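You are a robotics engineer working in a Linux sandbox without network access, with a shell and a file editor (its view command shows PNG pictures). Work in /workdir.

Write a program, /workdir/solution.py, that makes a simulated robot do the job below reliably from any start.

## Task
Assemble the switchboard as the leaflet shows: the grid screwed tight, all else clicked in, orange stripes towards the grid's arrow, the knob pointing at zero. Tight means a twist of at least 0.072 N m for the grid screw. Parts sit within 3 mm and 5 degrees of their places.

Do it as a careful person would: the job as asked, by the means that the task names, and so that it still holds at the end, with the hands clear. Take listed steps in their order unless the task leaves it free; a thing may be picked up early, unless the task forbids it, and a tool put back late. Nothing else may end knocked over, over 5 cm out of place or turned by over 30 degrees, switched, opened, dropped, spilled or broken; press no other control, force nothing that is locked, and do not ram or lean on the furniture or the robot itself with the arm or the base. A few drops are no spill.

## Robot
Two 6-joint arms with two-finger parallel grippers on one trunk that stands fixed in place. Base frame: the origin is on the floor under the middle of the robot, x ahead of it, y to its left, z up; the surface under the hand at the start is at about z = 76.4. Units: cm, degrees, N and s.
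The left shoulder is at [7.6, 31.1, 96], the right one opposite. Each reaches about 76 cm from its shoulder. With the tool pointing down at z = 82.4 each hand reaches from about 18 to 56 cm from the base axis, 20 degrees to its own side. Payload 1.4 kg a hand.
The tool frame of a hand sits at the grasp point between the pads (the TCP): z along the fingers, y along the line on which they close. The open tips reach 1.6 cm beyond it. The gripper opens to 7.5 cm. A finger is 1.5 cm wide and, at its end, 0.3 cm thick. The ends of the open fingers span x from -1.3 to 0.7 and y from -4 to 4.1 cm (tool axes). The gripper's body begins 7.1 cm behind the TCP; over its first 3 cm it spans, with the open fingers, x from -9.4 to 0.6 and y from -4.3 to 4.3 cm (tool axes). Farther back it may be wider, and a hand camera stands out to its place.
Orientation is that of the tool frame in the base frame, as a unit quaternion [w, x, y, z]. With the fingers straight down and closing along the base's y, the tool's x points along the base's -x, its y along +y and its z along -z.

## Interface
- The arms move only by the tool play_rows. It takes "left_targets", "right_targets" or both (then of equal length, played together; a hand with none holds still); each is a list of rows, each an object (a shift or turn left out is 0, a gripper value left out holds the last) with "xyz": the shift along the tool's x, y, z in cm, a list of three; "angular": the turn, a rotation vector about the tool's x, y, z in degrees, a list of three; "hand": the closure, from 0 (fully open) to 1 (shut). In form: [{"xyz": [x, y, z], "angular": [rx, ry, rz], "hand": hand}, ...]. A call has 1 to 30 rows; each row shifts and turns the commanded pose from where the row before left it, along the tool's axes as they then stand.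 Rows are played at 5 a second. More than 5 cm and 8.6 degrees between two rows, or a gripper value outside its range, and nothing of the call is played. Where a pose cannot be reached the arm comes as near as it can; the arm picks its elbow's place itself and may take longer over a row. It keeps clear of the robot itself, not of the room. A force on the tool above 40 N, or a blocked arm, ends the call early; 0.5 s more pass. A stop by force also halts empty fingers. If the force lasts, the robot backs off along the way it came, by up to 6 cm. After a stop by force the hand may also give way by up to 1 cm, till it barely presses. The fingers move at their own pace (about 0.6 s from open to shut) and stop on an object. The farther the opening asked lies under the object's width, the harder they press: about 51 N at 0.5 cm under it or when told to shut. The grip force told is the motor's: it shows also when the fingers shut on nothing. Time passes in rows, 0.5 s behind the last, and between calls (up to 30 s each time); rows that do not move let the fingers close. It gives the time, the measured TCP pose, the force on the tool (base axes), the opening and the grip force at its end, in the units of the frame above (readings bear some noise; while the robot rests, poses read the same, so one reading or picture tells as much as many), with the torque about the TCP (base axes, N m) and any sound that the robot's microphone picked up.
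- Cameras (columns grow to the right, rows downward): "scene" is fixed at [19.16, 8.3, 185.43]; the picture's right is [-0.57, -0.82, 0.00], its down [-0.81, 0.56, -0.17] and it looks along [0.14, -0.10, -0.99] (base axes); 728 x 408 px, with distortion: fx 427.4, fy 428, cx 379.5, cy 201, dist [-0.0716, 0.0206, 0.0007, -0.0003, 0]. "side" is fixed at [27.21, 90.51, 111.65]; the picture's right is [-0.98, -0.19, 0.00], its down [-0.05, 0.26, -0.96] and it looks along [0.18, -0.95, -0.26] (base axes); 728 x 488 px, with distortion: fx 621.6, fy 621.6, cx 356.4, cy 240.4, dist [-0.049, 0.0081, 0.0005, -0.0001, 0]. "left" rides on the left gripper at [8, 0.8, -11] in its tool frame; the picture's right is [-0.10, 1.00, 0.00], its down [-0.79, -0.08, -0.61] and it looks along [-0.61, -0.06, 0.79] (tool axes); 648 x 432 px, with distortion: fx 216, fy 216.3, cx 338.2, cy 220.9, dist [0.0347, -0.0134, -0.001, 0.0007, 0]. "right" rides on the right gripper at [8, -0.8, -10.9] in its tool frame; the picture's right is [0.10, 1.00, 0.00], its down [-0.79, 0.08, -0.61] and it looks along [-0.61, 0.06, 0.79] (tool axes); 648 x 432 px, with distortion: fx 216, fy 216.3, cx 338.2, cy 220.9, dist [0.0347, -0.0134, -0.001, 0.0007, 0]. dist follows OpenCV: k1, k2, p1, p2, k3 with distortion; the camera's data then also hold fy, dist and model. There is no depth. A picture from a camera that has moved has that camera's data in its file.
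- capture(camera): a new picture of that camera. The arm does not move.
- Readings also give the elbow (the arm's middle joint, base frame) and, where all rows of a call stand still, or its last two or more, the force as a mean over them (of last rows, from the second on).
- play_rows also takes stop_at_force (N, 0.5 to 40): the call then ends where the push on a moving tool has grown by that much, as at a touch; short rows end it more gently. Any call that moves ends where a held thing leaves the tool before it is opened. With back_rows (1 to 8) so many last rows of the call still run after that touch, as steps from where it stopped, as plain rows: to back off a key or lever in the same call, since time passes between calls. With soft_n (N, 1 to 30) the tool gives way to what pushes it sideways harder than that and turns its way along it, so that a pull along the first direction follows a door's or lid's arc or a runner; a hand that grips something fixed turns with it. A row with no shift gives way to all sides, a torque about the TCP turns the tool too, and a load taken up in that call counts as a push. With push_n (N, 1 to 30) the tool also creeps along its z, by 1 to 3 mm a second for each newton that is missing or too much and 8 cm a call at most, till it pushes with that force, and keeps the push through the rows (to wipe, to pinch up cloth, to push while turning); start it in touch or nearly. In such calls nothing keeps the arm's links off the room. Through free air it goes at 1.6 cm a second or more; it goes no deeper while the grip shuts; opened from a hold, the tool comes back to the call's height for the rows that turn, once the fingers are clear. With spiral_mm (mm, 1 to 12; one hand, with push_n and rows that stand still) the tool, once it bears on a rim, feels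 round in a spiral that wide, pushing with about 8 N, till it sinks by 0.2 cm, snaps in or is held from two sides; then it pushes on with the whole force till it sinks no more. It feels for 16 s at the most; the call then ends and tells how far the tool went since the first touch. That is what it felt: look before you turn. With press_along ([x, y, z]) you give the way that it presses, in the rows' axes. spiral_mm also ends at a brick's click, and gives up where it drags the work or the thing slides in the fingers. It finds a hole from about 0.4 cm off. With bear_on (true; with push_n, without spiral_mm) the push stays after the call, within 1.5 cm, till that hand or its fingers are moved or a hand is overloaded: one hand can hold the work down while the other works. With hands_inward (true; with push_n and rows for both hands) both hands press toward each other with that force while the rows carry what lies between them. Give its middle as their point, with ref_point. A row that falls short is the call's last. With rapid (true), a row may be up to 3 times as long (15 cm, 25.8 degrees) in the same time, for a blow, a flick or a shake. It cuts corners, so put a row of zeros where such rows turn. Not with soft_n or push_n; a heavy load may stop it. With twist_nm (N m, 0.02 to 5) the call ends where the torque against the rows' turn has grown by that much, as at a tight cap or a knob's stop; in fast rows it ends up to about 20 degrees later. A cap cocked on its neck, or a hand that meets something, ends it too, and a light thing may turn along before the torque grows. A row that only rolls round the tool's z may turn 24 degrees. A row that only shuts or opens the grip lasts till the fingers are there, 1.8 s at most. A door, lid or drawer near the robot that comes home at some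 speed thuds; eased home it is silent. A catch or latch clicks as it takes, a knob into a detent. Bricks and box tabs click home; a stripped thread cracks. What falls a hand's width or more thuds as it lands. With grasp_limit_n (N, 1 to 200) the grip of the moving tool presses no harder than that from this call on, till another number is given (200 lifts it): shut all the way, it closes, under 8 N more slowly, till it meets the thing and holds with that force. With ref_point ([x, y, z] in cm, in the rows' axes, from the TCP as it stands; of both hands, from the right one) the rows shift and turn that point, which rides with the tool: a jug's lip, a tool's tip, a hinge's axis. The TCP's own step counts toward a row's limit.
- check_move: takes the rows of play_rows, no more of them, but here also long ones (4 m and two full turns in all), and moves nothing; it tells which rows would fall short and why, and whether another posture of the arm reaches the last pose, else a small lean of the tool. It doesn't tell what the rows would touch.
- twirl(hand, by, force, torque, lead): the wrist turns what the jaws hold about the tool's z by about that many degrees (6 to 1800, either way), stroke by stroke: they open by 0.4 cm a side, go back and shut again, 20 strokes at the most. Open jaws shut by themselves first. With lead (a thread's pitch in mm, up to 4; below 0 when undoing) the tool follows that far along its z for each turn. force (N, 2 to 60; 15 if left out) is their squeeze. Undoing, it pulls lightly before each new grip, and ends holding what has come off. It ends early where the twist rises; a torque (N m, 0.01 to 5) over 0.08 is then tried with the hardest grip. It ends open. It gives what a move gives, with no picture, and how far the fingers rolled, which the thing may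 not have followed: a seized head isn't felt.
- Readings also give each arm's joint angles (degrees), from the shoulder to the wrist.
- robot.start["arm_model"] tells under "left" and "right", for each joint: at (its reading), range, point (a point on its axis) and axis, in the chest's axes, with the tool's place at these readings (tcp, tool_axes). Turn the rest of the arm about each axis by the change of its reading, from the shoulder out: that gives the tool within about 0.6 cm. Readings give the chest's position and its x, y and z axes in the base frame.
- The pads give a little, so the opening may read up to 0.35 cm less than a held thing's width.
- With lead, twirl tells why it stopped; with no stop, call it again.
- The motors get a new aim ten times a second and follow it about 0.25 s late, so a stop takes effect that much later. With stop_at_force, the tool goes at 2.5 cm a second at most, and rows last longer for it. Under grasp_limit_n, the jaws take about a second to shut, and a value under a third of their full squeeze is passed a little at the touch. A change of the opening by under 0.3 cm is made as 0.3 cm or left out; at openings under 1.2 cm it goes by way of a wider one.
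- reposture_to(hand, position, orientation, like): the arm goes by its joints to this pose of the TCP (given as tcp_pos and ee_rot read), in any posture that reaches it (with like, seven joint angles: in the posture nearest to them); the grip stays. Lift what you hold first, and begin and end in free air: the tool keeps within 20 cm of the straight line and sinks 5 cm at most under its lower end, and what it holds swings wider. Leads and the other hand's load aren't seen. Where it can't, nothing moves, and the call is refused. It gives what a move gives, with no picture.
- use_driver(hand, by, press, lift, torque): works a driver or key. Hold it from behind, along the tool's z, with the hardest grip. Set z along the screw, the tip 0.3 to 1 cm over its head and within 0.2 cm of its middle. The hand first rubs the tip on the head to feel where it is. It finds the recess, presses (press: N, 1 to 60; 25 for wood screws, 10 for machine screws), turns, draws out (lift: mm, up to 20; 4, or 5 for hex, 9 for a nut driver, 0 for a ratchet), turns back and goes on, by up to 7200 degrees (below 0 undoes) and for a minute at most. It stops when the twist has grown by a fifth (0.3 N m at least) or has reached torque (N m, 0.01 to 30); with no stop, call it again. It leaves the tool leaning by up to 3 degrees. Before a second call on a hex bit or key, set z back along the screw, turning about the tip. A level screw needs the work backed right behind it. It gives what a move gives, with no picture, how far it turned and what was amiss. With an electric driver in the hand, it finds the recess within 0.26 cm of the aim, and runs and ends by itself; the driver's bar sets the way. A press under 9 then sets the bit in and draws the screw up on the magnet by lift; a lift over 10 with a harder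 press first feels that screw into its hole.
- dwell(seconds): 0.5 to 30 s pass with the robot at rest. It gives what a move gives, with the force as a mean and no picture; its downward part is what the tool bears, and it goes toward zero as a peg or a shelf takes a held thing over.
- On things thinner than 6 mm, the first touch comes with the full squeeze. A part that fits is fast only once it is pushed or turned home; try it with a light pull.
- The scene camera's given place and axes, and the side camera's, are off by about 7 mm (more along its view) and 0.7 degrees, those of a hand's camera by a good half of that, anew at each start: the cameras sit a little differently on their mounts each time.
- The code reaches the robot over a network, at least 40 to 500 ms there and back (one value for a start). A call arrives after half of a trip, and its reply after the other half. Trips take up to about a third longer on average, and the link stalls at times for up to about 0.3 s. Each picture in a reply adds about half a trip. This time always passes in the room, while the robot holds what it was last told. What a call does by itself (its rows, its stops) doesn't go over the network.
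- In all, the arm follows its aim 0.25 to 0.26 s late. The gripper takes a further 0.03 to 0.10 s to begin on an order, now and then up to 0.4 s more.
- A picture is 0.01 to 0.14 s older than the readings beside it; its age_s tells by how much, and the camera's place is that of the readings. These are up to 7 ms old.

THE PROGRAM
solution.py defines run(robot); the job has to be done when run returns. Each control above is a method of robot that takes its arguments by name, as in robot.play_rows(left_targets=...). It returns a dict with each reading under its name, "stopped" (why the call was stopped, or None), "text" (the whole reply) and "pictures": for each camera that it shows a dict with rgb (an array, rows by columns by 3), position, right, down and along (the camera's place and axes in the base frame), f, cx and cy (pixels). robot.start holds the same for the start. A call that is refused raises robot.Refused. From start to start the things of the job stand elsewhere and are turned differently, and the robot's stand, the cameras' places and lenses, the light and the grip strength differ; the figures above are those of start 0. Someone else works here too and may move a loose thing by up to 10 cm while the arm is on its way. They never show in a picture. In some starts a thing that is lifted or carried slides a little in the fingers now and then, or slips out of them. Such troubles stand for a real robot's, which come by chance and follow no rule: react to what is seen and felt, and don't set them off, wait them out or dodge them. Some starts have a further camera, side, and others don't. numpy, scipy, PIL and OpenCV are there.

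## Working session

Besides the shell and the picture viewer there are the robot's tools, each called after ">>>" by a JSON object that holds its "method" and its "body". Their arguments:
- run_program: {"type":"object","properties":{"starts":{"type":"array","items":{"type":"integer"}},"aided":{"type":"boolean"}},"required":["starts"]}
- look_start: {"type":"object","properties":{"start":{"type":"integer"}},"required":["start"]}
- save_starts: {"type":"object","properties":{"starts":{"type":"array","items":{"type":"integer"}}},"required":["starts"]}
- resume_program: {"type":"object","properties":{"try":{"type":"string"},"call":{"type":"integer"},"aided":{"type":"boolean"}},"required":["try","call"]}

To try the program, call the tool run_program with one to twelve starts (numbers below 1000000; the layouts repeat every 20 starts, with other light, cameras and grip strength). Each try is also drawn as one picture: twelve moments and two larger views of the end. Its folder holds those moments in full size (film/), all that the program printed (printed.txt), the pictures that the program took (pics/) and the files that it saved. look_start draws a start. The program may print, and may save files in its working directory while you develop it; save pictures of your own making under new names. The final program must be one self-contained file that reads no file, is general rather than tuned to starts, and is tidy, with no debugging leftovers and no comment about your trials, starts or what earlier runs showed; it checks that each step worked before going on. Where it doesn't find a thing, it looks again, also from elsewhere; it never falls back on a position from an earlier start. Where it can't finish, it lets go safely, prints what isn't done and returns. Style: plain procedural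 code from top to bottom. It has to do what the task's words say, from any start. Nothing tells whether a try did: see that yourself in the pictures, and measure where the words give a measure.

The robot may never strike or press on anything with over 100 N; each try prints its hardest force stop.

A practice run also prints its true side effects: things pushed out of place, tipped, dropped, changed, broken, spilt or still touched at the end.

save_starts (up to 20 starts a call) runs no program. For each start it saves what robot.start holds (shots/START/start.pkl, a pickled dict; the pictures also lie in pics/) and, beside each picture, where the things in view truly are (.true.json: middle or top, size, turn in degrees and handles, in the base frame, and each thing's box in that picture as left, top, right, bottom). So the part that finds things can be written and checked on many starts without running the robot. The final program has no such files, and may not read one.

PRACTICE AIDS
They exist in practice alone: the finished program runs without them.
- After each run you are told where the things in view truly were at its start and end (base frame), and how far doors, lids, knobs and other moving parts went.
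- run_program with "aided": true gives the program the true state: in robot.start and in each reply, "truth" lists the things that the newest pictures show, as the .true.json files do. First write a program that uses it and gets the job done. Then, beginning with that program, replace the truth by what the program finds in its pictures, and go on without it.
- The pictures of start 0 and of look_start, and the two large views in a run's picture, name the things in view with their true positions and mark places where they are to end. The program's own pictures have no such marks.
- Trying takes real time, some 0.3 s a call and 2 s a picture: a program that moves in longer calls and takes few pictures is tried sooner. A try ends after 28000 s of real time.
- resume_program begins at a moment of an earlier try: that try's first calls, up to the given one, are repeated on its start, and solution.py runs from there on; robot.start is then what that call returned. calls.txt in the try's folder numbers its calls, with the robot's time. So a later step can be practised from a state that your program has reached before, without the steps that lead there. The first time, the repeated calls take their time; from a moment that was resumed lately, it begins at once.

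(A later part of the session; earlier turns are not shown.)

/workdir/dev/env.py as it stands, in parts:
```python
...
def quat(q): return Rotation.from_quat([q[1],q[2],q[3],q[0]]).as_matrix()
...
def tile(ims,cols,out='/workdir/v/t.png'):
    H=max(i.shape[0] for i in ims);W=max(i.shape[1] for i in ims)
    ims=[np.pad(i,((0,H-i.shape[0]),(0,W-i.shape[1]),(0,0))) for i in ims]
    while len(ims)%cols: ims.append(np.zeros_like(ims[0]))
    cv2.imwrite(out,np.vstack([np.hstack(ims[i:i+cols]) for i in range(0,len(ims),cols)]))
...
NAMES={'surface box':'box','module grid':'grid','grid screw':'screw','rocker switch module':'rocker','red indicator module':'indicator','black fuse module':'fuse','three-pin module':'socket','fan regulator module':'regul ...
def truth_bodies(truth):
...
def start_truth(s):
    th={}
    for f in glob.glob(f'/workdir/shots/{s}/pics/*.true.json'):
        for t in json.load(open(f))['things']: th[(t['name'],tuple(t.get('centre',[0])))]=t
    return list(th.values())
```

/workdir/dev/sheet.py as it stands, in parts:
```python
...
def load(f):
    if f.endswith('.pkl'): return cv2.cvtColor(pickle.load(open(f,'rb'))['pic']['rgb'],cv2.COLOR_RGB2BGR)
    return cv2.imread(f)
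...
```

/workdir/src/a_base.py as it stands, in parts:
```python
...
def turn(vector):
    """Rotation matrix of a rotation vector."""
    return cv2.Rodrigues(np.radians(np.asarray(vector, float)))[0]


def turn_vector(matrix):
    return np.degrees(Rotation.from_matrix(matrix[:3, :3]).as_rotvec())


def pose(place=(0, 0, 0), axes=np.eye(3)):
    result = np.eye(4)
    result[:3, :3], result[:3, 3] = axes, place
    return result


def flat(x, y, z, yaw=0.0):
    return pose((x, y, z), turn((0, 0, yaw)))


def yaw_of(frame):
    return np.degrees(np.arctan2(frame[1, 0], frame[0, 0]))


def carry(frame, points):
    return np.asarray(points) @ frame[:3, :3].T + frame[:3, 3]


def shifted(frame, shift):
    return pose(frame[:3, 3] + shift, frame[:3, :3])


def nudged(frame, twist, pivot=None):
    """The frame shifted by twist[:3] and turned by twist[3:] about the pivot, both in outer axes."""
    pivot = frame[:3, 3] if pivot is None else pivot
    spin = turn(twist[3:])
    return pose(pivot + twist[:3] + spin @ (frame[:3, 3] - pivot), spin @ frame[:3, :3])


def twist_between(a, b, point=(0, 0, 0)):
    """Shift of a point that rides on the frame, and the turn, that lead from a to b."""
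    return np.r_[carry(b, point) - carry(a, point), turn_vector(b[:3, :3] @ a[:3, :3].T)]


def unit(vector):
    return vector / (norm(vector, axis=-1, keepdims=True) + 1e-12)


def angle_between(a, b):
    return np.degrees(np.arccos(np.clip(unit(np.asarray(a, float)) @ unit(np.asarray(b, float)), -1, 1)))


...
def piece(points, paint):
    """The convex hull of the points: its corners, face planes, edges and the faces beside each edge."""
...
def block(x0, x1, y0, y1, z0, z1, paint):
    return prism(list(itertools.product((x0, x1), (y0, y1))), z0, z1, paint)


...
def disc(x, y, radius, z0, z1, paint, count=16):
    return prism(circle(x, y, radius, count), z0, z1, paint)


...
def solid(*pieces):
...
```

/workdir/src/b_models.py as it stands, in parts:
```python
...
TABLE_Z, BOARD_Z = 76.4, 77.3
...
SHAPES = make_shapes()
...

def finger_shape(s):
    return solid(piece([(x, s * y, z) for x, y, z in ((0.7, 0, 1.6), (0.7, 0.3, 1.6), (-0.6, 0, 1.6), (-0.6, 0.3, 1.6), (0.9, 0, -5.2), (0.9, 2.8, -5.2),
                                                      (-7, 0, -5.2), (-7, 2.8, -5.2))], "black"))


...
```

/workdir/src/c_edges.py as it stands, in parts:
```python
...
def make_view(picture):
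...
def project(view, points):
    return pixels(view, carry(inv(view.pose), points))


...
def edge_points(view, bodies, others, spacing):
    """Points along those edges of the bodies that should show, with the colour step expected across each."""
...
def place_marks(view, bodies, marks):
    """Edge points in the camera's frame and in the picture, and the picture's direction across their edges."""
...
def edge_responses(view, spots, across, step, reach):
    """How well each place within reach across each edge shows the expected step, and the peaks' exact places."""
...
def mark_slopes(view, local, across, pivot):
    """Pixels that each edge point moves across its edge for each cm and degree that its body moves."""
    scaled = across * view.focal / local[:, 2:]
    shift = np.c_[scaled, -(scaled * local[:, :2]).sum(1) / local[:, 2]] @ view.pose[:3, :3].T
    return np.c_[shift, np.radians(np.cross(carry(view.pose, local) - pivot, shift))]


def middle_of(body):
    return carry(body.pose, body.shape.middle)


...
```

```bash
cd /workdir && cat > src/d_arms.py <<'E'


# ---------------------------------------------------------------- the arms' geometry
# Joints: swivel, shoulder, elbow, wrist pitch, wrist lean and roll, all in degrees.

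SHOULDER_OUT, UPPER_ARM, FOREARM, ELBOW_KINK, WRIST = 2.0, 26.4, 25.24, 13.75, 7.39
WRIST_TO_TCP = np.array([4.4, 0.0, 16.64])
JOINT_LIMITS = np.array([[-148, -88, 2, -88, -88, -118], [173, 118, 175, 88, 88, 118]], float)
DOWN = np.diag([-1.0, 1.0, -1.0])

# What the motors cannot tell: joint offsets, the arm's footing, sag, and a rest that changes as the arm moves.
ERROR_MEAN = np.r_[0, 0.8, 0.6, 0, 0, 0, 0, 0, 0.3, 0, -1.1, 0, np.zeros(11)]
ERROR_DOUBT = np.r_[0.8, 0.6, 0.7, 2.2, 1.8, 3.0, 0.9, 0.7, 0.3, 0.3, 0.4, 0.6, 0.6, 0.6, 0.6, 0.5, 0.5,
                    0.07, 0.07, 0.05, 0.15, 0.15, 0.15]
REST = slice(17, 23)


def turns(axis, angles):
    """Rotation matrices about one of the three axes."""
    angles = np.radians(angles)
    result = np.zeros(np.shape(angles) + (3, 3))
    a, b = (axis + 1) % 3, (axis + 2) % 3
    result[..., axis, axis] = 1
    result[..., a, a] = result[..., b, b] = np.cos(angles)
    result[..., b, a], result[..., a, b] = np.sin(angles), -np.sin(angles)
    return result


def poses(places, axes):
    result = np.zeros(np.broadcast_shapes(np.shape(places)[:-1], np.shape(axes)[:-2]) + (4, 4))
    result[..., :3, :3], result[..., :3, 3], result[..., 3, 3] = axes, places, 1
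    return result


def pointing(place, yaw=0.0, pitch=0.0, lean=0.0):
    """A tool pose with the fingers down, its camera behind them as seen along yaw, tipped forward by pitch."""
    return poses(place, turns(2, yaw) @ turns(1, -np.asarray(pitch)) @ turns(0, lean) @ DOWN)


def link_angles(joints):
    return np.cumsum(joints[..., 1:4], -1) - (0, ELBOW_KINK, 0)


def arm_links(joints):
    """The elbow and the two wrist joints, from the shoulder."""
    angles, lengths = np.radians(link_angles(joints)), (UPPER_ARM, FOREARM, WRIST)
    out, up = SHOULDER_OUT + np.cumsum(np.sin(angles) * lengths, -1), np.cumsum(np.cos(angles) * lengths, -1)
    swivel = np.radians(joints[..., :1])
    return np.stack([out * np.cos(swivel), out * np.sin(swivel), up], -1)


def arm_pose(joints):
    axes = (turns(2, joints[..., 0]) @ turns(1, link_angles(joints)[..., 2]) @ turns(0, joints[..., 4])
            @ turns(2, joints[..., 5]))
    return poses(arm_links(joints)[..., 2, :] + axes @ WRIST_TO_TCP, axes)


def arm_joints(tools):
    """The joints for tool poses given from the shoulder; where the arm is too short, the elbow reads below 14."""
    wrist = tools[..., :3, 3] - tools[..., :3, :3] @ WRIST_TO_TCP
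    swivel = np.degrees(np.arctan2(wrist[..., 1], wrist[..., 0]))
    axes = turns(2, -swivel) @ tools[..., :3, :3]
    slope = np.arctan2(axes[..., 0, 2], axes[..., 2, 2]) % (2 * np.pi)
    out = norm(wrist[..., :2], axis=-1) - SHOULDER_OUT - WRIST * np.sin(slope)
    up = wrist[..., 2] - WRIST * np.cos(slope)
    bend = np.arccos(np.clip((out ** 2 + up ** 2 - UPPER_ARM ** 2 - FOREARM ** 2) / (2 * UPPER_ARM * FOREARM), -1, 1))
    shoulder = np.degrees(np.arctan2(out, up) - np.arctan2(FOREARM * np.sin(bend), UPPER_ARM + FOREARM * np.cos(bend)))
    elbow = np.degrees(bend) + ELBOW_KINK
    return np.stack([swivel, shoulder, elbow, np.degrees(slope) - shoulder - elbow,
                     -np.degrees(np.arcsin(np.clip(axes[..., 1, 2], -1, 1))),
                     np.degrees(np.arctan2(axes[..., 1, 0], axes[..., 1, 1]))], -1)


def joint_room(joints):
    """Degrees left to the nearest joint limit, or to the stretched elbow."""
    room = np.minimum(joints - JOINT_LIMITS[0], JOINT_LIMITS[1] - joints).min(-1)
    return np.minimum(room, (joints[..., 2] - ELBOW_KINK - 8) / 2)


def joint_errors(error, joints):
    upper, fore, wrist = np.moveaxis(np.sin(np.radians(link_angles(joints))), -1, 0)
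    a, b, c, d, e = error[12:17]
    sag = [0 * upper, a * (upper - 0.7) + b * (fore - 0.9), c * (fore - 0.9), d * wrist,
           e * np.sin(np.radians(joints[..., 4])), 0 * upper]
    return error[:6] + np.stack(sag, -1)


def true_pose(hand, joints, error=None):
    """Where the tool truly is when the motors read these joints."""
    error = hand.error if error is None else error
    tool = nudged(hand.shoulder, error[6:12]) @ arm_pose(joints + joint_errors(error, joints))
    return poses(tool[..., :3, 3] + error[17:20], turn(error[20:]) @ tool[..., :3, :3])


def joints_for(hand, tools):
    """What the motors have to read for the tool to be truly at these poses."""
    error, tools = hand.error, np.asarray(tools)
    tools = poses(tools[..., :3, 3] - error[17:20], turn(-error[20:]) @ tools[..., :3, :3])
    wanted = arm_joints(inv(nudged(hand.shoulder, error[6:12])) @ tools)
    joints = wanted - joint_errors(error, wanted - joint_errors(error, wanted - error[:6]))
    return np.where(wanted[..., 2:3] < ELBOW_KINK + 1, wanted, joints)


def tool_of(hand):
    return true_pose(hand, hand.joints)
E
cat > src/e_track.py <<'E'


# ---------------------------------------------------------------- keeping track of the arms' errors and the parts
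# One Kalman filter holds both arms' errors and a twist for each thing. Every picture refines them together.

world = Record(robot=None, reply=None, hands=[], things=[], doubt=np.zeros((0, 0)))
TABLE = Record(shape=SHAPES["table"], pose=flat(0, 0, TABLE_Z))


def new_slot(doubts):
    size = len(world.doubt)
    world.doubt = np.pad(world.doubt, (0, len(doubts)))
    world.doubt[size:, size:] = np.diag(np.square(doubts))
    return slice(size, len(world.doubt))


def add_thing(kind, frame, doubts):
    thing = Record(kind=kind, shape=SHAPES[kind], pose=frame, slot=new_slot(doubts), holder=None, grip=None,
                   seated=False, lost=False)
    world.things.append(thing)
    return thing


def loosen(thing, doubts):
    """Add to a thing's doubt: six standard deviations of a twist, or a square root of its covariance."""
    root = np.diag(doubts) if np.ndim(doubts) == 1 else doubts
    world.doubt[thing.slot, thing.slot] += root @ root.T


def put(thing, frame, doubts):
    """Forget what was known of a thing's pose."""
    thing.pose, thing.lost = frame, False
    world.doubt[thing.slot], world.doubt[:, thing.slot] = 0, 0
    loosen(thing, doubts)


def lever(offset):
    """Turns a twist about a point into the same twist about the point at this offset from it."""
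    result = np.eye(6)
    result[:3, 3:] = np.radians(np.cross(np.eye(3), offset).T)
    return result


def both_axes(frame):
    return np.kron(np.eye(2), frame[:3, :3])


def tool_slopes(hand):
    """How the tool's twist depends on all that the filter holds."""
    tool, slopes = tool_of(hand), np.zeros((6, len(world.doubt)))
    slopes[:, hand.slot] = np.transpose([twist_between(tool, true_pose(hand, hand.joints, hand.error + 0.01 * step))
                                         for step in np.eye(len(hand.error))]) / 0.01
    return slopes


def thing_slopes(thing, tools):
    """How a thing's twist about its middle depends on all that the filter holds; in a hand it is kept in tool axes."""
    slopes = np.zeros((6, len(world.doubt)))
    slopes[:, thing.slot] = np.eye(6)
    if thing.holder is None:
        return slopes
    tool = tool_of(thing.holder)
    return both_axes(tool) @ slopes + lever(middle_of(thing) - tool[:3, 3]) @ tools[thing.holder.name]


def set_holder(thing, hand):
    """From now on the thing rides with this hand, or with none."""
    tools = {each.name: tool_slopes(each) for each in world.hands}
    change = np.eye(len(world.doubt))
    change[thing.slot] = thing_slopes(thing, tools)
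    if thing.holder is not None:
        thing.holder.held = None
    thing.holder = hand
    if hand is not None:
        tool = tool_of(hand)
        change[thing.slot] = both_axes(tool).T @ (change[thing.slot] - lever(middle_of(thing) - tool[:3, 3]) @ tools[hand.name])
        hand.held, thing.grip = thing, inv(tool) @ thing.pose
    world.doubt = change @ world.doubt @ change.T


def note_joints(hand, joints):
    """The arm has moved: the changeable rest of its error fades, and what it holds goes along."""
    keep = np.exp(-norm((joints - hand.joints) * (1, 1, 1, 0.7, 0.7, 0.4)) / 25 - 0.02)
    rest = np.arange(len(world.doubt))[hand.slot][REST]
    hand.error[REST] *= keep
    world.doubt[rest] *= keep
    world.doubt[:, rest] *= keep
    world.doubt[rest, rest] += (1 - keep ** 2) * ERROR_DOUBT[REST] ** 2
    hand.joints = joints
    if hand.held is not None:
        hand.held.pose = tool_of(hand) @ hand.held.grip


def remember():
    return ([hand.error.copy() for hand in world.hands], [(thing.pose, thing.grip) for thing in world.things],
            world.doubt.copy())


def restore(memory, change=None):
    """Go back to a remembered state, plus a change to it."""
    change = np.zeros(len(memory[2])) if change is None else change
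    world.doubt = memory[2].copy()
    for hand, error in zip(world.hands, memory[0]):
        hand.error = error + change[hand.slot]
    for thing, (frame, grip) in zip(world.things, memory[1]):
        if thing.holder is None:
            thing.pose = nudged(frame, change[thing.slot], carry(frame, thing.shape.middle))
        else:
            thing.grip = nudged(grip, change[thing.slot], carry(grip, thing.shape.middle))
            thing.pose = tool_of(thing.holder) @ thing.grip


def root_of(covariance):
    values, vectors = np.linalg.eigh(covariance)
    return vectors * np.sqrt(np.maximum(values, 0))


def hand_bodies(hand):
    tool = tool_of(hand)
    return [Record(shape=PALM, pose=tool)] + [Record(shape=finger, pose=tool @ flat(0, side * hand.width / 2, 0))
                                              for finger, side in zip(FINGERS, (1, -1))]


def backdrop(view, bodies):
    """All that may hide the bodies, or show behind them."""
    things = [thing for thing in world.things if not thing.lost and not any(thing is body for body in bodies)]
    return hand_bodies(view.hand) + things + [TABLE]


def measure_marks(view, bodies, marks, reach):
    """For edge points: what the picture shows across them, and how they move with all that the filter holds."""
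    tools = {hand.name: tool_slopes(hand) for hand in world.hands if hand is view.hand or hand.held is not None}
    local, spots, across = place_marks(view, bodies, marks)
    slopes = -mark_slopes(view, local, across, tool_of(view.hand)[:3, 3]) @ tools[view.hand.name]
    for index, body in enumerate(bodies):
        mine = marks.body == index
        slopes[mine] += mark_slopes(view, local[mine], across[mine], middle_of(body)) @ thing_slopes(body, tools)
    return edge_responses(view, spots, across, marks.step, reach) + (slopes,)


def best_draw(strength, peak, slopes):
    """Of many random moves of the edge points along their slopes, the one that brings most of them onto edges."""
    reach = strength.shape[1] // 2
    left, sizes, right = np.linalg.svd(slopes, full_matrices=False)
    count = max(1, min(6, int((sizes > 0.5 * np.sqrt(len(slopes))).sum())))
    slopes, strength = left[:, :count] * sizes[:count], (np.minimum(strength, 1) * peak).astype(np.float32)
    rows = np.arange(len(slopes))[:, None] * (2 * reach + 1) + reach
    random, mean, spread = np.random.default_rng(0), np.zeros(count), np.eye(count)
    for blur in np.geomspace(max(reach / 7, 1.2), 1.0, 4):
        soft = np.max([np.roll(strength, k, 1) * np.exp(-0.5 * (k / blur) ** 2)
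                       for k in range(-int(2.5 * blur), int(2.5 * blur) + 1)], axis=0)
        soft[:, [0, -1]] = 0
        draws = mean + np.vstack([np.zeros(count), random.normal(size=(200 * count, count)) @ spread.T])
        score = soft.ravel()[rows + np.clip(np.rint(slopes @ draws.T), -reach, reach).astype(int)].mean(0)
        best = draws[np.argsort(0.004 * (draws ** 2).sum(1) - score)[:25]]
        mean, spread = best[0], root_of(0.6 * np.atleast_2d(np.cov(best.T)) + 0.0004 * np.eye(count))
    return mean @ right[:count]


def best_move(strength, peak, exact, slopes, state, scale):
    """The state, in units of its doubt, that best fits the edges near the edge points. Stray edges weigh little."""
    rows, change = np.arange(len(slopes)), np.zeros(len(state))
    for _ in range(5):
        miss = exact - (slopes @ change)[:, None]
        chosen = (peak * strength / (1 + (miss / (1.5 * scale)) ** 2)).argmax(1)
        miss, sure = miss[rows, chosen], np.minimum((peak * strength)[rows, chosen], 1)
        weight = (sure / (1 + (miss / scale) ** 2) / PIXEL_DOUBT) ** 2
        normal = slopes.T @ (slopes * weight[:, None]) + np.eye(len(state))
        change += np.linalg.solve(normal, slopes.T @ (weight * miss) - state - change)
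    return state + change, normal, (np.abs(miss) < 0.9) & (sure > 0.35)


PIXEL_DOUBT = 0.8


def fit_things(view, bodies):
    """Update the filter from the bodies' edges in a hand's picture.

    Returns for each body how many edge points should show, and which share of them was found."""
    memory, root = remember(), root_of(world.doubt)
    others, state, spread = backdrop(view, bodies), np.zeros(len(root)), None
    shown = np.zeros(len(bodies), int)
    for stage in range(5):
        view.pose = tool_of(view.hand) @ view.hand.mount
        others[:3] = hand_bodies(view.hand)
        if stage < 2 and spread is not None and spread < 4:
            continue
        if stage < 4:
            marks = edge_points(view, bodies, others, 9 if stage < 2 else 5)
        if len(marks.body) < 5:
            restore(memory)
            return shown, shown * 0.0
        if spread is None:
            spread = 2.5 * np.percentile(norm(measure_marks(view, bodies, marks, 1)[3] @ root, axis=1), 75)
        reach = int(np.clip(spread if stage == 0 else spread / 3, 5, 36)) if stage < 2 else (4, 2, 2)[stage - 2]
        strength, peak, exact, slopes = measure_marks(view, bodies, marks, reach)
        if stage < 2 and spread >= 4:
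            narrow = (1, 0.4)[stage]
            state = state + narrow * best_draw(strength, peak, narrow * slopes @ root)
        elif stage >= 2:
            state, normal, found = best_move(strength, peak, exact, slopes @ root, state, (1.5, 0.8, 0.5)[stage - 2])
        restore(memory, root @ state)
    world.doubt = root @ np.linalg.solve(normal, root.T)
    view.pose = tool_of(view.hand) @ view.hand.mount
    shown = np.bincount(marks.body, minlength=len(bodies))
    return shown, np.bincount(marks.body, found, len(bodies)) / np.maximum(shown, 1)


# ---------------------------------------------------------------- where a hand's camera sits, from its view of the fingers

def finger_marks(view, width):
    """Points on the outlines of both fingers, and the picture's direction out of the finger at each."""
    parts = [(a + (b - a) * share, b - a) for a, b in zip(FINGER_OUTLINE[:-1], FINGER_OUTLINE[1:])
             for share in np.linspace(0, 1, int(2.5 * norm(b - a)) + 4)[1:-1]]
    points, ways = np.transpose(parts, (1, 0, 2))
    sides = np.repeat([1, -1], len(points))[:, None]
    mirror = np.where([False, True, False], sides, 1)
    points, ways = np.tile(points + (0, width / 2, 0), (2, 1)) * mirror, np.tile(ways, (2, 1)) * mirror
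    spots = project(view, points)
    along = unit(project(view, points + 0.02 * unit(ways)) - spots)
    return carry(inv(view.pose), points), spots, np.c_[along[:, 1], -along[:, 0]] * sides


def fit_mount(nominal, views):
    """The camera's true pose in the tool's frame, and the share of the fingers' outlines that was found."""
    root = np.eye(6)
    root[:3, :3], root[3:, 3:] = nominal[:3, :3] * (0.25, 0.25, 0.5), 0.25 * np.eye(3)
    state = np.zeros(6)
    for stage, reach in enumerate((26, 9, 4, 2, 2)):
        found = []
        for view in views:
            view.pose = nudged(nominal, root @ state)
            local, spots, across = finger_marks(view, view.width)
            found.append(edge_responses(view, spots, across, np.ones((len(spots), 3)), reach)
                         + (-mark_slopes(view, local, across, view.pose[:3, 3]) @ root,))
        strength, peak, exact, slopes = map(np.concatenate, zip(*found))
        if stage < 2:
            narrow = (1, 0.35)[stage]
            state = state + narrow * best_draw(strength, peak, narrow * slopes)
        else:
            state, _, found = best_move(strength, peak, exact, slopes, state, reach / 3)
    return nudged(nominal, root @ state), found.mean()
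E
python3 - <<'E'
import re
s=open('/workdir/src/b_models.py').read()
i=s.index('def finger_shape(s):')
s=s[:i]+'''FINGER_OUTLINE = np.array([(-3.6, 0, -2.78), (-2.88, 0, -1.6), (-1.74, 0, 0.17), (-1.05, 0, 0.94), (-0.44, 0, 1.61),
                           (0.58, 0.01, 1.62), (0.79, 0.19, 1.36), (0.81, 0.66, -1.4), (0.85, 1.87, -4.35)])


def finger_shape(side):
    tip = [(0.75, 0, 1.62), (0.75, 0.18, 1.5), (-0.44, 0, 1.62), (-0.44, 0.18, 1.5), (-1.74, 0, 0.17)]
    waist = [(0.82, 0, -1.4), (0.82, 0.66, -1.4), (-2.75, 0, -1.4), (-2.75, 0.66, -1.4)]
    heel = [(0.9, 0, -6.3), (0.9, 2.75, -6.3), (-5.8, 0, -6.3), (-5.8, 2.75, -6.3)]
    return solid(*[piece(np.multiply(points, (1, side, 1)), "black") for points in (tip + waist, waist + heel)])


FINGERS = [finger_shape(1), finger_shape(-1)]
PALM = solid(block(-9.6, 1.0, -5.0, 5.0, -9.5, -6.0, "black"), disc(-4.4, 0, 3.1, -20, -9.5, "black"))
'''
open('/workdir/src/b_models.py','w').write(s)
E
cat > dev/t6.py <<'E'
from env import *
import env
np.set_printoptions(suppress=True,linewidth=190,precision=2)
M,nom=pickle.load(open('/workdir/v/mounts.pkl','rb'))
def setup(s):
    world.hands=[];world.things=[];world.doubt=np.zeros((0,0))
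    for h,y in(('left',30),('right',-30)):
        world.hands.append(Record(name=h,shoulder=flat(6,y,96),error=ERROR_MEAN.copy(),slot=new_slot(ERROR_DOUBT),joints=np.zeros(6),held=None,width=7.5,mount=None))
    for b in truth_bodies(start_truth(s)):
        if b.tilt<5 and b.kind!='screw': add_thing(b.kind,b.pose,np.array([.05,.05,.02,.05,.05,.4])*(0.3 if b.kind=='board' else 1))
if __name__=='__main__':
 for use in ('cam','tool'):
  INN=[]
  for s in (1,5,8,10,16,19):
    setup(s); run=f'/workdir/runs/006_start{s}'
    for hand in world.hands:
        vs=[]
        for k in('open','half'):
            d=pickle.load(open(f'{run}/f{hand.name[0]}_{k}.pkl','rb')); v=make_view(d['pic']); v.width=d['read'][hand.name+'_width']; vs.append(v)
        hand.mount,sh=fit_mount(nom[hand.name],vs)
        if use=='cam': print(s,hand.name,round(sh,2),twist_between(nudged(nom[hand.name],M[s,hand.name]),hand.mount))
    cnt={'left':0,'right':0}; line=''
    for f in sorted(glob.glob(f'{run}/[0-9]*.pkl')):
        d=pickle.load(open(f,'rb')); hand=world.hands[d['cam']=='right']; v=make_view(d['pic']); v.hand=hand; h=hand.name
        rd=v.pose@inv(nom[h]) if use=='cam' else pose(d['read'][h+'_tcp_pos'],quat(d['read'][h+'_ee_rot']))
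        note_joints(hand,arm_joints(inv(hand.shoulder)@rd)); t0=tool_of(hand)
        for t in world.things:
            if t.kind!='board': loosen(t,np.array([.01,.01,0,0,0,.05]))
        T=time.time(); n,sh=fit_things(v,world.things); T=time.time()-T; e=twist_between(t0,tool_of(hand)); q=(n*sh).sum()/max(1,n.sum()); cnt[h]+=1
        line+=f' {q:.2f}'
        if cnt[h]>4 and q>.7 and n.sum()>300: INN.append(e)
    if use=='cam': print(line,round(T,2)); print(world.hands[0].error[:17],'\n',world.hands[1].error[:17])
  print(use,1.48*np.median(np.abs(INN),0),np.std(INN,0))
E
cd dev && time python3 t6.py
```

```text
1 left 0.89 [-0.02  0.03 -0.01  0.07  0.06  0.1 ]
1 right 0.88 [-0.06  0.06 -0.05  0.2   0.29  0.08]
 0.89 0.79 0.79 0.78 0.82 0.88 0.65 0.82 0.63 0.87 0.67 0.78 0.76 0.59 0.74 0.62 0.50 0.72 0.74 0.47 0.65 0.62 0.68 0.67 0.77 0.92 0.71 0.73 0.89 0.70 0.1
[ 0.56  0.61  0.72  0.14  3.14 -3.34  0.33  0.63  0.1   0.16 -1.12  0.31 -0.08  0.1   0.17  0.65 -0.04] 
 [-0.37  0.52  0.73  1.03 -2.03 -0.61  0.63 -0.24 -0.01 -0.12 -0.93 -0.26  0.46  0.15 -0.2   0.46 -0.21]
5 left 0.76 [ 0.05  0.06  0.06  0.3  -0.38 -0.02]
5 right 0.77 [-0.06  0.01 -0.03 -0.    0.26  0.09]
 0.81 0.56 0.87 0.83 0.78 0.86 0.84 0.84 0.81 0.63 0.84 0.85 0.85 0.77 0.82 0.84 0.73 0.84 0.90 0.86 0.91 0.83 0.91 0.92 0.88 0.87 0.92 0.89 0.90 0.87 0.88 0.09
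[-0.3   0.25  0.92 -1.63 -1.82 -2.12 -0.4  -0.16  0.13  0.   -1.02 -0.19  0.36  0.15  0.13  0.31 -0.75] 
 [-0.32  0.16  1.58 -4.45 -1.4  -5.77 -1.15  0.3   0.47  0.12 -0.88 -0.19  0.24 -0.4   0.11  0.52 -0.15]
8 left 0.76 [-0.02  0.06 -0.01  0.14  0.03  0.2 ]
8 right 0.84 [ 0.03 -0.02  0.02  0.02 -0.24 -0.15]
 0.88 0.86 0.82 0.88 0.83 0.75 0.87 0.86 0.86 0.70 0.86 0.84 0.88 0.83 0.78 0.80 0.77 0.80 0.73 0.83 0.92 0.92 0.89 0.91 0.90 0.95 0.96 0.90 0.90 0.93 0.86 0.89 0.88 0.09
[ 0.02  0.88  0.05  1.17  0.32 -0.71  0.5   0.17 -0.05 -0.17 -0.96  0.05  0.31 -0.1  -0.16  1.   -0.39] 
 [-0.1   0.97  0.5   0.43 -0.04 -1.75  0.39  0.14  0.18 -0.1  -1.09 -0.06  0.28 -0.07 -0.01  0.59 -0.66]
10 left 0.81 [-0.05  0.1  -0.01  0.22  0.12  0.3 ]
10 right 0.77 [-0.06  0.05 -0.07  0.22  0.33  0.05]
 0.91 0.84 0.86 0.91 0.86 0.90 0.89 0.85 0.90 0.68 0.84 0.84 0.90 0.81 0.72 0.79 0.70 0.86 0.71 0.82 0.93 0.92 0.91 0.93 0.91 0.95 0.96 0.94 0.94 0.95 0.88 0.90 0.91 0.1
[-0.01  0.64  0.32 -1.33 -0.1   1.38 -0.51 -0.09  0.16 -0.1  -0.9   0.06  0.24 -0.03 -0.06  0.76 -0.55] 
 [-0.49  0.51  0.75 -1.36 -3.1  -4.01 -0.23 -0.09  0.41 -0.22 -0.52 -0.29  0.31 -0.08 -0.04  0.26 -0.18]
16 left 0.82 [-0.04  0.02 -0.03  0.12  0.14 -0.01]
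16 right 0.84 [ 0.01  0.04  0.02  0.08 -0.09  0.13]
 0.82 0.82 0.86 0.81 0.77 0.83 0.92 0.85 0.82 0.71 0.85 0.81 0.64 0.85 0.90 0.92 0.92 0.93 0.93 0.90 0.89 0.93 0.91 0.92 0.94 0.92 0.87 0.09
[-0.13  1.12  0.7   1.25  0.45  2.2   1.03  0.17  0.19  0.18 -1.33 -0.06  0.    0.03 -0.02  0.81 -0.21] 
 [-0.26  0.93  0.04 -2.15 -0.97  0.26 -1.1  -0.    0.13 -0.18 -1.27 -0.15  0.58 -0.42  0.1   0.43 -1.14]
19 left 0.85 [ 0.   -0.01  0.01  0.02 -0.12 -0.08]
19 right 0.86 [ 0.03  0.03  0.01  0.12 -0.24  0.04]
 0.71 0.86 0.78 0.77 0.87 0.91 0.87 0.86 0.82 0.92 0.81 0.86 0.84 0.77 0.62 0.76 0.71 0.76 0.87 0.83 0.85 0.45 0.65 0.79 0.66 0.78 0.77 0.75 0.15
[-0.08  0.96  0.23  0.53 -0.4  -0.89  0.33  0.17  0.19  0.   -1.05 -0.06 -0.05 -0.1   0.19  0.65 -0.51] 
 [-0.26  0.5   0.78  0.87 -1.66 -3.01  0.72  0.05  0.12 -0.16 -0.77 -0.15  0.3   0.09  0.27  0.66 -0.96]
cam [0.06 0.09 0.05 0.13 0.15 0.15] [0.08 0.09 0.04 0.17 0.2  0.15]
tool [0.07 0.09 0.06 0.19 0.17 0.16] [0.08 0.09 0.06 0.19 0.21 0.16]
real	0m43.812s
user	0m43.654s
sys	0m0.108s
```

```bash
cd /workdir && python3 - <<'E'
s=open('src/d_arms.py').read()
s=s.replace('''# What the motors cannot tell: joint offsets, the arm's footing, sag, and a rest that changes as the arm moves.
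ERROR_MEAN = np.r_[0, 0.8, 0.6, 0, 0, 0, 0, 0, 0.3, 0, -1.1, 0, np.zeros(11)]
ERROR_DOUBT = np.r_[0.8, 0.6, 0.7, 2.2, 1.8, 3.0, 0.9, 0.7, 0.3, 0.3, 0.4, 0.6, 0.6, 0.6, 0.6, 0.5, 0.5,
                    0.07, 0.07, 0.05, 0.15, 0.15, 0.15]
REST = slice(17, 23)
''','''# What the motors cannot tell: joint offsets, the arm's footing, sag, a rest that changes as the arm moves,
# and how the camera sits on the hand.
ERROR_MEAN = np.r_[0, 0.7, 0.6, 0, 0, 0, 0, 0, 0.2, 0, -1.0, 0, 0.25, -0.1, 0.05, 0.7, -0.6, np.zeros(12)]
ERROR_DOUBT = np.r_[0.7, 0.5, 0.6, 2.2, 1.8, 3.0, 0.9, 0.6, 0.3, 0.25, 0.3, 0.4, 0.3, 0.3, 0.3, 0.3, 0.4,
                    0.06, 0.07, 0.04, 0.13, 0.13, 0.13, np.zeros(6)]
REST, MOUNT = slice(17, 23), slice(23, 29)
''').replace('error[20:]','error[20:23]')
s+='''

def mount_of(hand):
    return nudged(hand.mount, hand.error[MOUNT])
'''
open('src/d_arms.py','w').write(s)
s=open('src/e_track.py').read()
s=s.replace('''    slopes[:, hand.slot] = np.transpose([twist_between(tool, true_pose(hand, hand.joints, hand.error + 0.01 * step))
                                         for step in np.eye(len(hand.error))]) / 0.01
''','''    for index, step in enumerate(0.01 * np.eye(len(hand.error))[:REST.stop]):
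        slopes[:, hand.slot.start + index] = twist_between(tool, true_pose(hand, hand.joints, hand.error + step)) / 0.01
''')
s=s.replace('''    slopes = -mark_slopes(view, local, across, tool_of(view.hand)[:3, 3]) @ tools[view.hand.name]
''','''    tool = tool_of(view.hand)
    camera = lever(view.pose[:3, 3] - tool[:3, 3]) @ tools[view.hand.name]
    camera[:, view.hand.slot][:, MOUNT] = both_axes(tool)
    slopes = -mark_slopes(view, local, across, view.pose[:3, 3]) @ camera
''').replace('@ view.hand.mount','@ mount_of(view.hand)')
s=s.replace('def best_move(strength, peak, exact, slopes, state, scale):','def best_move(strength, peak, exact, slopes, state, scale, pixel_doubt=0.8):').replace('/ PIXEL_DOUBT','/ pixel_doubt').replace('PIXEL_DOUBT = 0.8\n\n\n','')
s=s.replace('''in the tool's frame, and the share of the fingers' outlines that was found."""''','''in the tool's frame, its covariance, and the share of the outlines that was found."""''')
s=s.replace('''state, _, found = best_move(strength, peak, exact, slopes, state, reach / 3)
    return nudged(nominal, root @ state), found.mean()''','''state, normal, found = best_move(strength, peak, exact, slopes, state, reach / 3, 0.45)
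    return nudged(nominal, root @ state), root @ np.linalg.solve(normal, root.T), found.mean()''')
open('src/e_track.py','w').write(s)
s=open('dev/t6.py').read()
s=s.replace("hand.mount,sh=fit_mount(nom[hand.name],vs)","hand.mount,cov,sh=fit_mount(nom[hand.name],vs); world.doubt[hand.slot,hand.slot][MOUNT,MOUNT]=cov").replace("for use in ('cam','tool')","for use in ('cam',)").replace("error[:17]","error[np.r_[:17,23:29]]")
open('dev/t6.py','w').write(s)
E
cat > src/f_moves.py <<'E'


# ---------------------------------------------------------------- moving the arms

FULL_OPENING = 7.5


def note(reply):
    """Take over the readings of a reply."""
    world.reply = reply
    for hand in world.hands:
        hand.read = pose(reply[hand.name + "_tcp_pos"],
                         Rotation.from_quat(np.roll(reply[hand.name + "_ee_rot"], -1)).as_matrix())
        hand.width, hand.squeeze = reply[hand.name + "_width"], reply[hand.name + "_grip_force"]
        hand.force = np.array(reply.get(hand.name + "_mean force", reply[hand.name + "_ft_force"]), float)
        hand.torque = np.array(reply[hand.name + "_torque"], float)
        if hand.last_read is None or np.abs(hand.read - hand.last_read).max() > 0.025:
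            hand.last_read = hand.read
            note_joints(hand, arm_joints(inv(hand.shoulder) @ hand.read))
    return reply


def meet_robot(robot):
    world.robot, start = robot, robot.start
    chest = pose(start["chest position"], np.transpose(start["chest axes"]))
    for name in ("left", "right"):
        points = carry(chest, start["arm_model"][name]["point"])
        world.hands.append(Record(name=name, shoulder=flat(*points[0, :2], points[1, 2]), error=ERROR_MEAN.copy(),
                                  slot=new_slot(ERROR_DOUBT), joints=np.zeros(6), last_read=None, held=None, mounts=[]))
    note(start)
    for hand in world.hands:
        hand.mount = inv(hand.read) @ make_view(start["pictures"][name]).pose


def mean_pose(frames):
    return nudged(frames[0], np.median([twist_between(frames[0], frame) for frame in frames], axis=0))


def take_view(hand):
    """A picture from the hand's camera. Its place is steadier than the tool's reading, so the joints follow it."""
    view = make_view(world.robot.capture(camera=hand.name)["pictures"][hand.name])
    hand.mounts.append(inv(hand.read) @ view.pose)
    note_joints(hand, arm_joints(inv(hand.shoulder) @ view.pose @ inv(mean_pose(hand.mounts))))
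    view.hand, view.width, view.pose = hand, hand.width, tool_of(hand) @ mount_of(hand)
    return view


def between(start, end, step=4.5, swing=8.0):
    """Poses along the straight way from one pose to another, the first left out."""
    twist = twist_between(start, end)
    count = int(max(1, np.ceil(max(norm(twist[:3]) / step, norm(twist[3:]) / swing))))
    return [nudged(start, twist * (index + 1) / count) for index in range(count)]


def rows_through(hand, joints):
    rows, last = [], hand.shoulder @ arm_pose(hand.joints)
    for frame in hand.shoulder @ arm_pose(np.array(joints)):
        for stop in between(last, frame, 4.9, 8.5):
            step = inv(last) @ stop
            rows.append(dict(xyz=step[:3, 3].tolist(), angular=turn_vector(step).tolist()))
            last = stop
    return rows


def play(hand, rows, **options):
    """Plays rows; tells whether they all ran."""
    for first in range(0, len(rows), 30):
        if note(world.robot.play_rows(**{hand.name + "_targets": rows[first:first + 30]}, **options))["stopped"]:
            return False
    return True


def slide(hand, *tools, step=4.5, swing=8.0, **options):
    """Move the tool straight through these true poses."""
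    way = [tool_of(hand)]
    for tool in tools:
        way += between(way[-1], tool, step, swing)
    return play(hand, rows_through(hand, joints_for(hand, way[1:])), **options)


def settle(hand, tool, within=0.07, tries=4):
    """The joints' friction leaves the tool a little off its aim: close the gap."""
    for _ in range(tries):
        miss = twist_between(tool_of(hand), tool)
        if norm(miss[:3]) < within and norm(miss[3:]) < 8 * within:
            break
        slide(hand, tool)


def set_opening(hand, opening, **options):
    play(hand, [dict(hand=float(np.clip(1 - opening / FULL_OPENING, 0, 1)))], **options)


def calibrate_camera(hand):
    views = []
    for opening in (3.0, 5.0, FULL_OPENING):
        set_opening(hand, opening)
        views.append(take_view(hand))
    hand.mount, world.doubt[hand.slot, hand.slot][MOUNT, MOUNT], share = fit_mount(mean_pose(hand.mounts), views)
    return share
E
cat > dev/xp.py <<'E'
# experiment helpers (aided)
from env import *
import env
np.set_printoptions(suppress=True,linewidth=190,precision=2)
X=Record(n=0,truth=[])
class Spy:
    def __init__(s,r): s.r=r; s.start=r.start; s.Refused=r.Refused; s.calls=0
    def __getattr__(s,k):
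        f=getattr(s.r,k)
        def g(**kw):
            o=f(**kw); s.calls+=1
            if 'truth' in o: X.truth=o['truth']
            X.last=o
            if o.get('stopped'): print('    stopped:',o['stopped'])
            extra=[l for l in o['text'].split('\n') if l and not l.startswith(('time:','left_','right_','chest','left joints','right joints'))]
            if extra and k!='capture': print('    said:',' | '.join(extra)[:600])
            return o
        return g
def begin(robot,state=None):
    sys.stdout=open('log.txt','w',buffering=1)
    spy=Spy(robot)
    if state:
        w=pickle.load(open(state,'rb')); world.__dict__.update(w); world.robot=spy; note(robot.start if 'left_tcp_pos' in robot.start else spy.dwell(seconds=0.5)); spy.calls=w['calls']
        for t in world.things: t.shape=SHAPES[t.kind]
    else:
        meet_robot(spy); X.truth=robot.start['truth']
    return world.hands
def save(name):
    pickle.dump({k:v for k,v in world.__dict__.items() if k not in('robot','reply')}|dict(calls=world.robot.calls),open(name+'.state','wb')); print('== state',name,'call',world.robot.calls)
def from_truth(s):
    for b in truth_bodies(start_truth(s)):
        if b.tilt<5: add_thing(b.kind,b.pose,np.array([.05,.05,.02,.05,.05,.4])*(0.3 if b.kind=='board' else 1))
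def the(kind): return [t for t in world.things if t.kind==kind]
def tr(kind):
    return [(t['centre'],t['yaw'],t['tilt']) for t in X.truth if NAMES.get(t['name'])==kind]
def snap(cam,name):
    p=world.robot.capture(camera=cam)['pictures'][cam]; X.n+=1
    pickle.dump(dict(pic=p,cam=cam,truth=X.truth),open(f'{X.n:02d}{name}.pkl','wb'))
def see(hand,name='',show=None):
    v=take_view(hand); t0=tool_of(hand); B=[t for t in world.things if not t.lost and t.kind!='screw']
    n,sh=fit_things(v,B); X.n+=1
    print(f'  see {X.n:02d}{name}',hand.name,' '.join(f'{b.kind}:{a}/{s:.2f}' for b,a,s in zip(B,n,sh) if a>25),'corr',twist_between(t0,tool_of(hand)))
    if show: print('     truth',show.kind,tr(show.kind),'est',middle_of(show),round(yaw_of(show.pose)-90,1),round(angle_between(show.pose[:3,2],UP),1))
    pickle.dump(dict(pic=X.last['pictures'][hand.name],cam=hand.name,truth=X.truth,pose=v.pose,things=[(t.kind,t.pose) for t in world.things],tool=tool_of(hand),width=hand.width),open(f'{X.n:02d}{name}.pkl','wb'))
    return v
def fly(hand,goal,z=None):
    a=tool_of(hand); z=max(a[2,3],goal[2,3],90) if z is None else z
    def up(T):
        for zz in np.arange(z,T[2,3],-1.):
            U=shifted(T,(0,0,zz-T[2,3]))
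            if joint_room(joints_for(hand,U))>1: return U
        return T
    A,B=up(a),up(goal); qa,qb=joints_for(hand,A),joints_for(hand,B)
    k=int(np.abs(qa-qb).max()/20)+1; mid=[true_pose(hand,qa+(qb-qa)*i/k) for i in range(1,k)]
    if joint_room(joints_for(hand,goal))<0: print('  !! unreachable',joints_for(hand,goal))
    slide(hand,A,*mid,B,goal); st(hand,goal,'fly')
def st(hand,goal=None,name=''):
    print(f"  {name} t={world.reply['time']:.0f} {hand.name} at",tool_of(hand)[:3,3],*(['miss',twist_between(goal,tool_of(hand))] if goal is not None else []),'F',hand.force,'T',hand.torque,'w',hand.width,'g',hand.squeeze)
E
cat > solution.py <<'E'
import sys; sys.path.insert(0,'/workdir/dev')
from xp import *
def run(robot):
    L,R=begin(robot); from_truth(3)
    box,grid=the('box')[0],the('grid')[0]
    for h,y in((L,1),(R,-1)):
        fly(h,pointing((32,22*y,95)))
        print('mount',calibrate_camera(h)); see(h)
        fly(h,pointing((36,14*y,90),-60*y,10)); see(h)
        fly(h,pointing((42,22*y,88),20*y,20)); see(h)
        fly(h,pointing((30,35*y,98)))
    save('cal')
    G=pointing((0,0,0.52+1.62+0.12),-90)
    set_opening(L,3.5)
    fly(L,shifted(grid.pose@G,(0,0,2))); see(L,'pre',grid)
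    settle(L,shifted(grid.pose@G,(0,0,1))); slide(L,grid.pose@G,step=1); settle(L,grid.pose@G); st(L,grid.pose@G,'down'); see(L,'down',grid)
    set_opening(L,0); st(L); set_holder(grid,L); loosen(grid,[.1,.1,.1,1,1,1])
    slide(L,shifted(tool_of(L),(0,0,3)),step=1); see(L,'lifted',grid); snap('side','side')
    seat=flat(0,0,3.1)
    aim=lambda dz: shifted(box.pose@seat@inv(grid.grip),(0,0,dz))
    fly(L,aim(2.5),88); see(L,'over',grid); settle(L,aim(1.0)); see(L,'over2',grid); settle(L,aim(0.8)); st(L,aim(0),'hover')
    save('grid_hover')
    slide(L,aim(-0.5),step=0.2,stop_at_force=4); st(L,aim(0),'touch'); see(L,'touch',grid)
    play(L,[{}]*8,push_n=8); st(L,aim(0),'pushed'); see(L,'pushed',grid); snap('side','side')
    set_opening(L,3); set_holder(grid,None); loosen(grid,[.1,.1,.1,1,1,1]); slide(L,shifted(tool_of(L),(0,0,3))); see(L,'left',grid); print(tr('box'),inv(box.pose)@grid.pose)
    save('grid_in')
    rk=sorted(the('rocker'),key=lambda t:t.pose[1,3])[0]
    G=pointing((0,0,1.55+1.62),-90)
    set_opening(L,6.2)
    fly(L,shifted(rk.pose@G,(0,0,2.5))); see(L,'pre',rk)
    settle(L,shifted(rk.pose@G,(0,0,1))); slide(L,rk.pose@G,step=1); settle(L,rk.pose@G); st(L,rk.pose@G,'down')
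    set_opening(L,0); st(L); set_holder(rk,L); loosen(rk,[.1,.1,.1,1,1,1])
    slide(L,shifted(tool_of(L),(0,0,3)),step=1); see(L,'lifted',rk)
    seat=flat(3.9,5.2,0.52-1.4)
    aim=lambda dz: shifted(grid.pose@seat@inv(rk.grip),(0,0,dz))
    fly(L,aim(2.5),90); see(L,'over',rk); settle(L,aim(1.7)); see(L,'over2',rk); settle(L,aim(1.6)); st(L,aim(0),'hover')
    save('rocker_hover')
    slide(L,aim(-0.1),step=0.2,stop_at_force=4); st(L,aim(0),'touch'); see(L,'touch',rk)
    for n in (6,12,20,28):
        play(L,[{}]*8,push_n=n); st(L,aim(0),f'pushed{n}')
    see(L,'pushed',rk)
    set_opening(L,6); set_holder(rk,None); loosen(rk,[.1,.1,.1,1,1,1]); slide(L,shifted(tool_of(L),(0,0,3))); see(L,'left',rk); print(tr('box'),inv(grid.pose)@rk.pose)
    save('rocker_in')
E
sed -i 's/make_view(start\["pictures"\]\[name\])/make_view(start["pictures"][hand.name])/' src/f_moves.py; cd dev; python3 t6.py | grep -v '^ 0' | tail -12
```

```text
10 right 0.78 [-0.05  0.01 -0.05  0.08  0.22 -0.05]
[ 0.05  0.63  0.27 -1.11  0.01  1.42 -0.42 -0.12  0.14 -0.1  -0.85  0.03  0.25 -0.14  0.01  0.9  -0.96  0.1   0.03  0.06  0.1  -0.51  0.04] 
 [-0.59  0.7   0.51 -1.01 -2.81 -3.92 -0.23 -0.03  0.32 -0.16 -0.72 -0.2   0.35 -0.11  0.    0.6  -0.63  0.05 -0.02  0.05 -0.06 -0.33 -0.03]
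16 left 0.8 [-0.06  0.   -0.06 -0.02  0.27  0.03]
16 right 0.84 [-0.    0.01  0.    0.06 -0.04 -0.02]
[-0.13  1.    0.68  1.47  0.46  2.14  1.08  0.11  0.14  0.19 -1.22 -0.03  0.13 -0.11  0.03  0.96 -0.7   0.06  0.04  0.06  0.16 -0.41  0.07] 
 [-0.34  0.76  0.07 -2.29 -0.91  0.41 -1.11  0.03  0.13 -0.14 -1.1  -0.12  0.5  -0.27  0.03  0.56 -1.17 -0.   -0.02 -0.03 -0.06  0.07 -0.04]
19 left 0.87 [-0.02 -0.03 -0.01 -0.08 -0.01 -0.12]
19 right 0.85 [-0.01  0.04 -0.01  0.16 -0.03  0.04]
[-0.05  0.78  0.22  0.71 -0.4  -0.91  0.37  0.11  0.1   0.05 -0.94 -0.02  0.13 -0.09  0.14  0.84 -0.56  0.03  0.06  0.    0.2  -0.16  0.14] 
 [-0.34  0.48  0.71  0.92 -1.59 -2.97  0.68  0.08  0.07 -0.14 -0.74 -0.12  0.37 -0.04  0.16  0.67 -0.91  0.03 -0.04  0.01 -0.13 -0.15 -0.09]
cam [0.06 0.1  0.03 0.08 0.12 0.14] [0.07 0.08 0.03 0.09 0.13 0.14]
```

>>> {"method": "run_program", "body": {"starts": [3], "aided": true}}

```text
start 3: the program ran to its end; ended at 114 s after 86 calls; force stops 0; side effects: none; picture: runs/007_start3/film.png
truly, at the start (base frame, cm): surface box middle [39.5, 2.0, 79.1], turned -90.0 degrees; module grid middle [53.0, 26.5, 78.8], turned -90.0 degrees; grid screw middle [58.5, -2.8, 78.1], turned -90.0 degrees; grid screw middle [62.7, -11.0, 77.2], turned -62.0 degrees; rocker switch module middle [38.0, 17.0, 79.0], turned -90.0 degrees; rocker switch module middle [38.0, 22.8, 79.0], turned -90.0 degrees; rocker switch module middle [38.0, 28.6, 79.0], turned -90.0 degrees; rocker switch module middle [38.0, 34.4, 79.0], turned -90.0 degrees; red indicator module middle [26.5, -14.4, 78.2], turned 180.0 degrees; black fuse module middle [31.3, -21.6, 78.5], turned 144.0 degrees; three-pin module middle [32.6, -29.6, 78.7],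 turned -84.0 degrees; fan regulator module middle [39.5, -25.4, 79.1], turned -95.0 degrees; regulator knob middle [39.8, -18.9, 78.1], turned -14.0 degrees; face plate middle [53.5, -23.5, 78.7], turned -90.0 degrees; switchboard kit board middle [45.0, 2.0, 77.2], turned -90.0 degrees; cross screwdriver middle [52.5, 1.9, 78.8], turned -90.0 degrees
truly, at the end (base frame, cm): surface box middle [39.4, 2.0, 79.1], turned -90.0 degrees; module grid middle [39.3, 2.1, 81.1], turned -90.0 degrees; grid screw middle [58.5, -2.8, 78.1], turned -90.0 degrees; grid screw middle [62.7, -11.0, 77.2], turned -62.0 degrees; rocker switch module middle [43.2, 7.3, 81.2], turned -90.0 degrees; rocker switch module middle [38.0, 22.8, 79.0], turned -90.0 degrees; rocker switch module middle [38.0, 28.6, 79.0], turned -90.0 degrees; rocker switch module middle [38.0, 34.4, 79.0], turned -90.0 degrees; red indicator module middle [26.5, -14.4, 78.2], turned 180.0 degrees; black fuse module middle [31.3, -21.6, 78.5], turned 144.0 degrees; three-pin module middle [32.6, -29.6, 78.7], turned -84.0 degrees; fan regulator module middle [39.5, -25.4, 79.1], turned -95.0 degrees; regulator knob middle [39.8, -18.9, 78.1], turned -14.0 degrees; face plate middle [53.5, -23.5, 78.7], turned -90.0 degrees; switchboard kit board middle [45.0, 2.0, 77.2], turned -90.0 degrees; cross screwdriver middle [52.5, 2.0, 78.8], turned -89.0 degrees
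truly, parts that move: right tool box catch turns from 0 (shut) to 100 (open) degrees: 0 at the start, 0 to 0 on the way, 0 at the end
```

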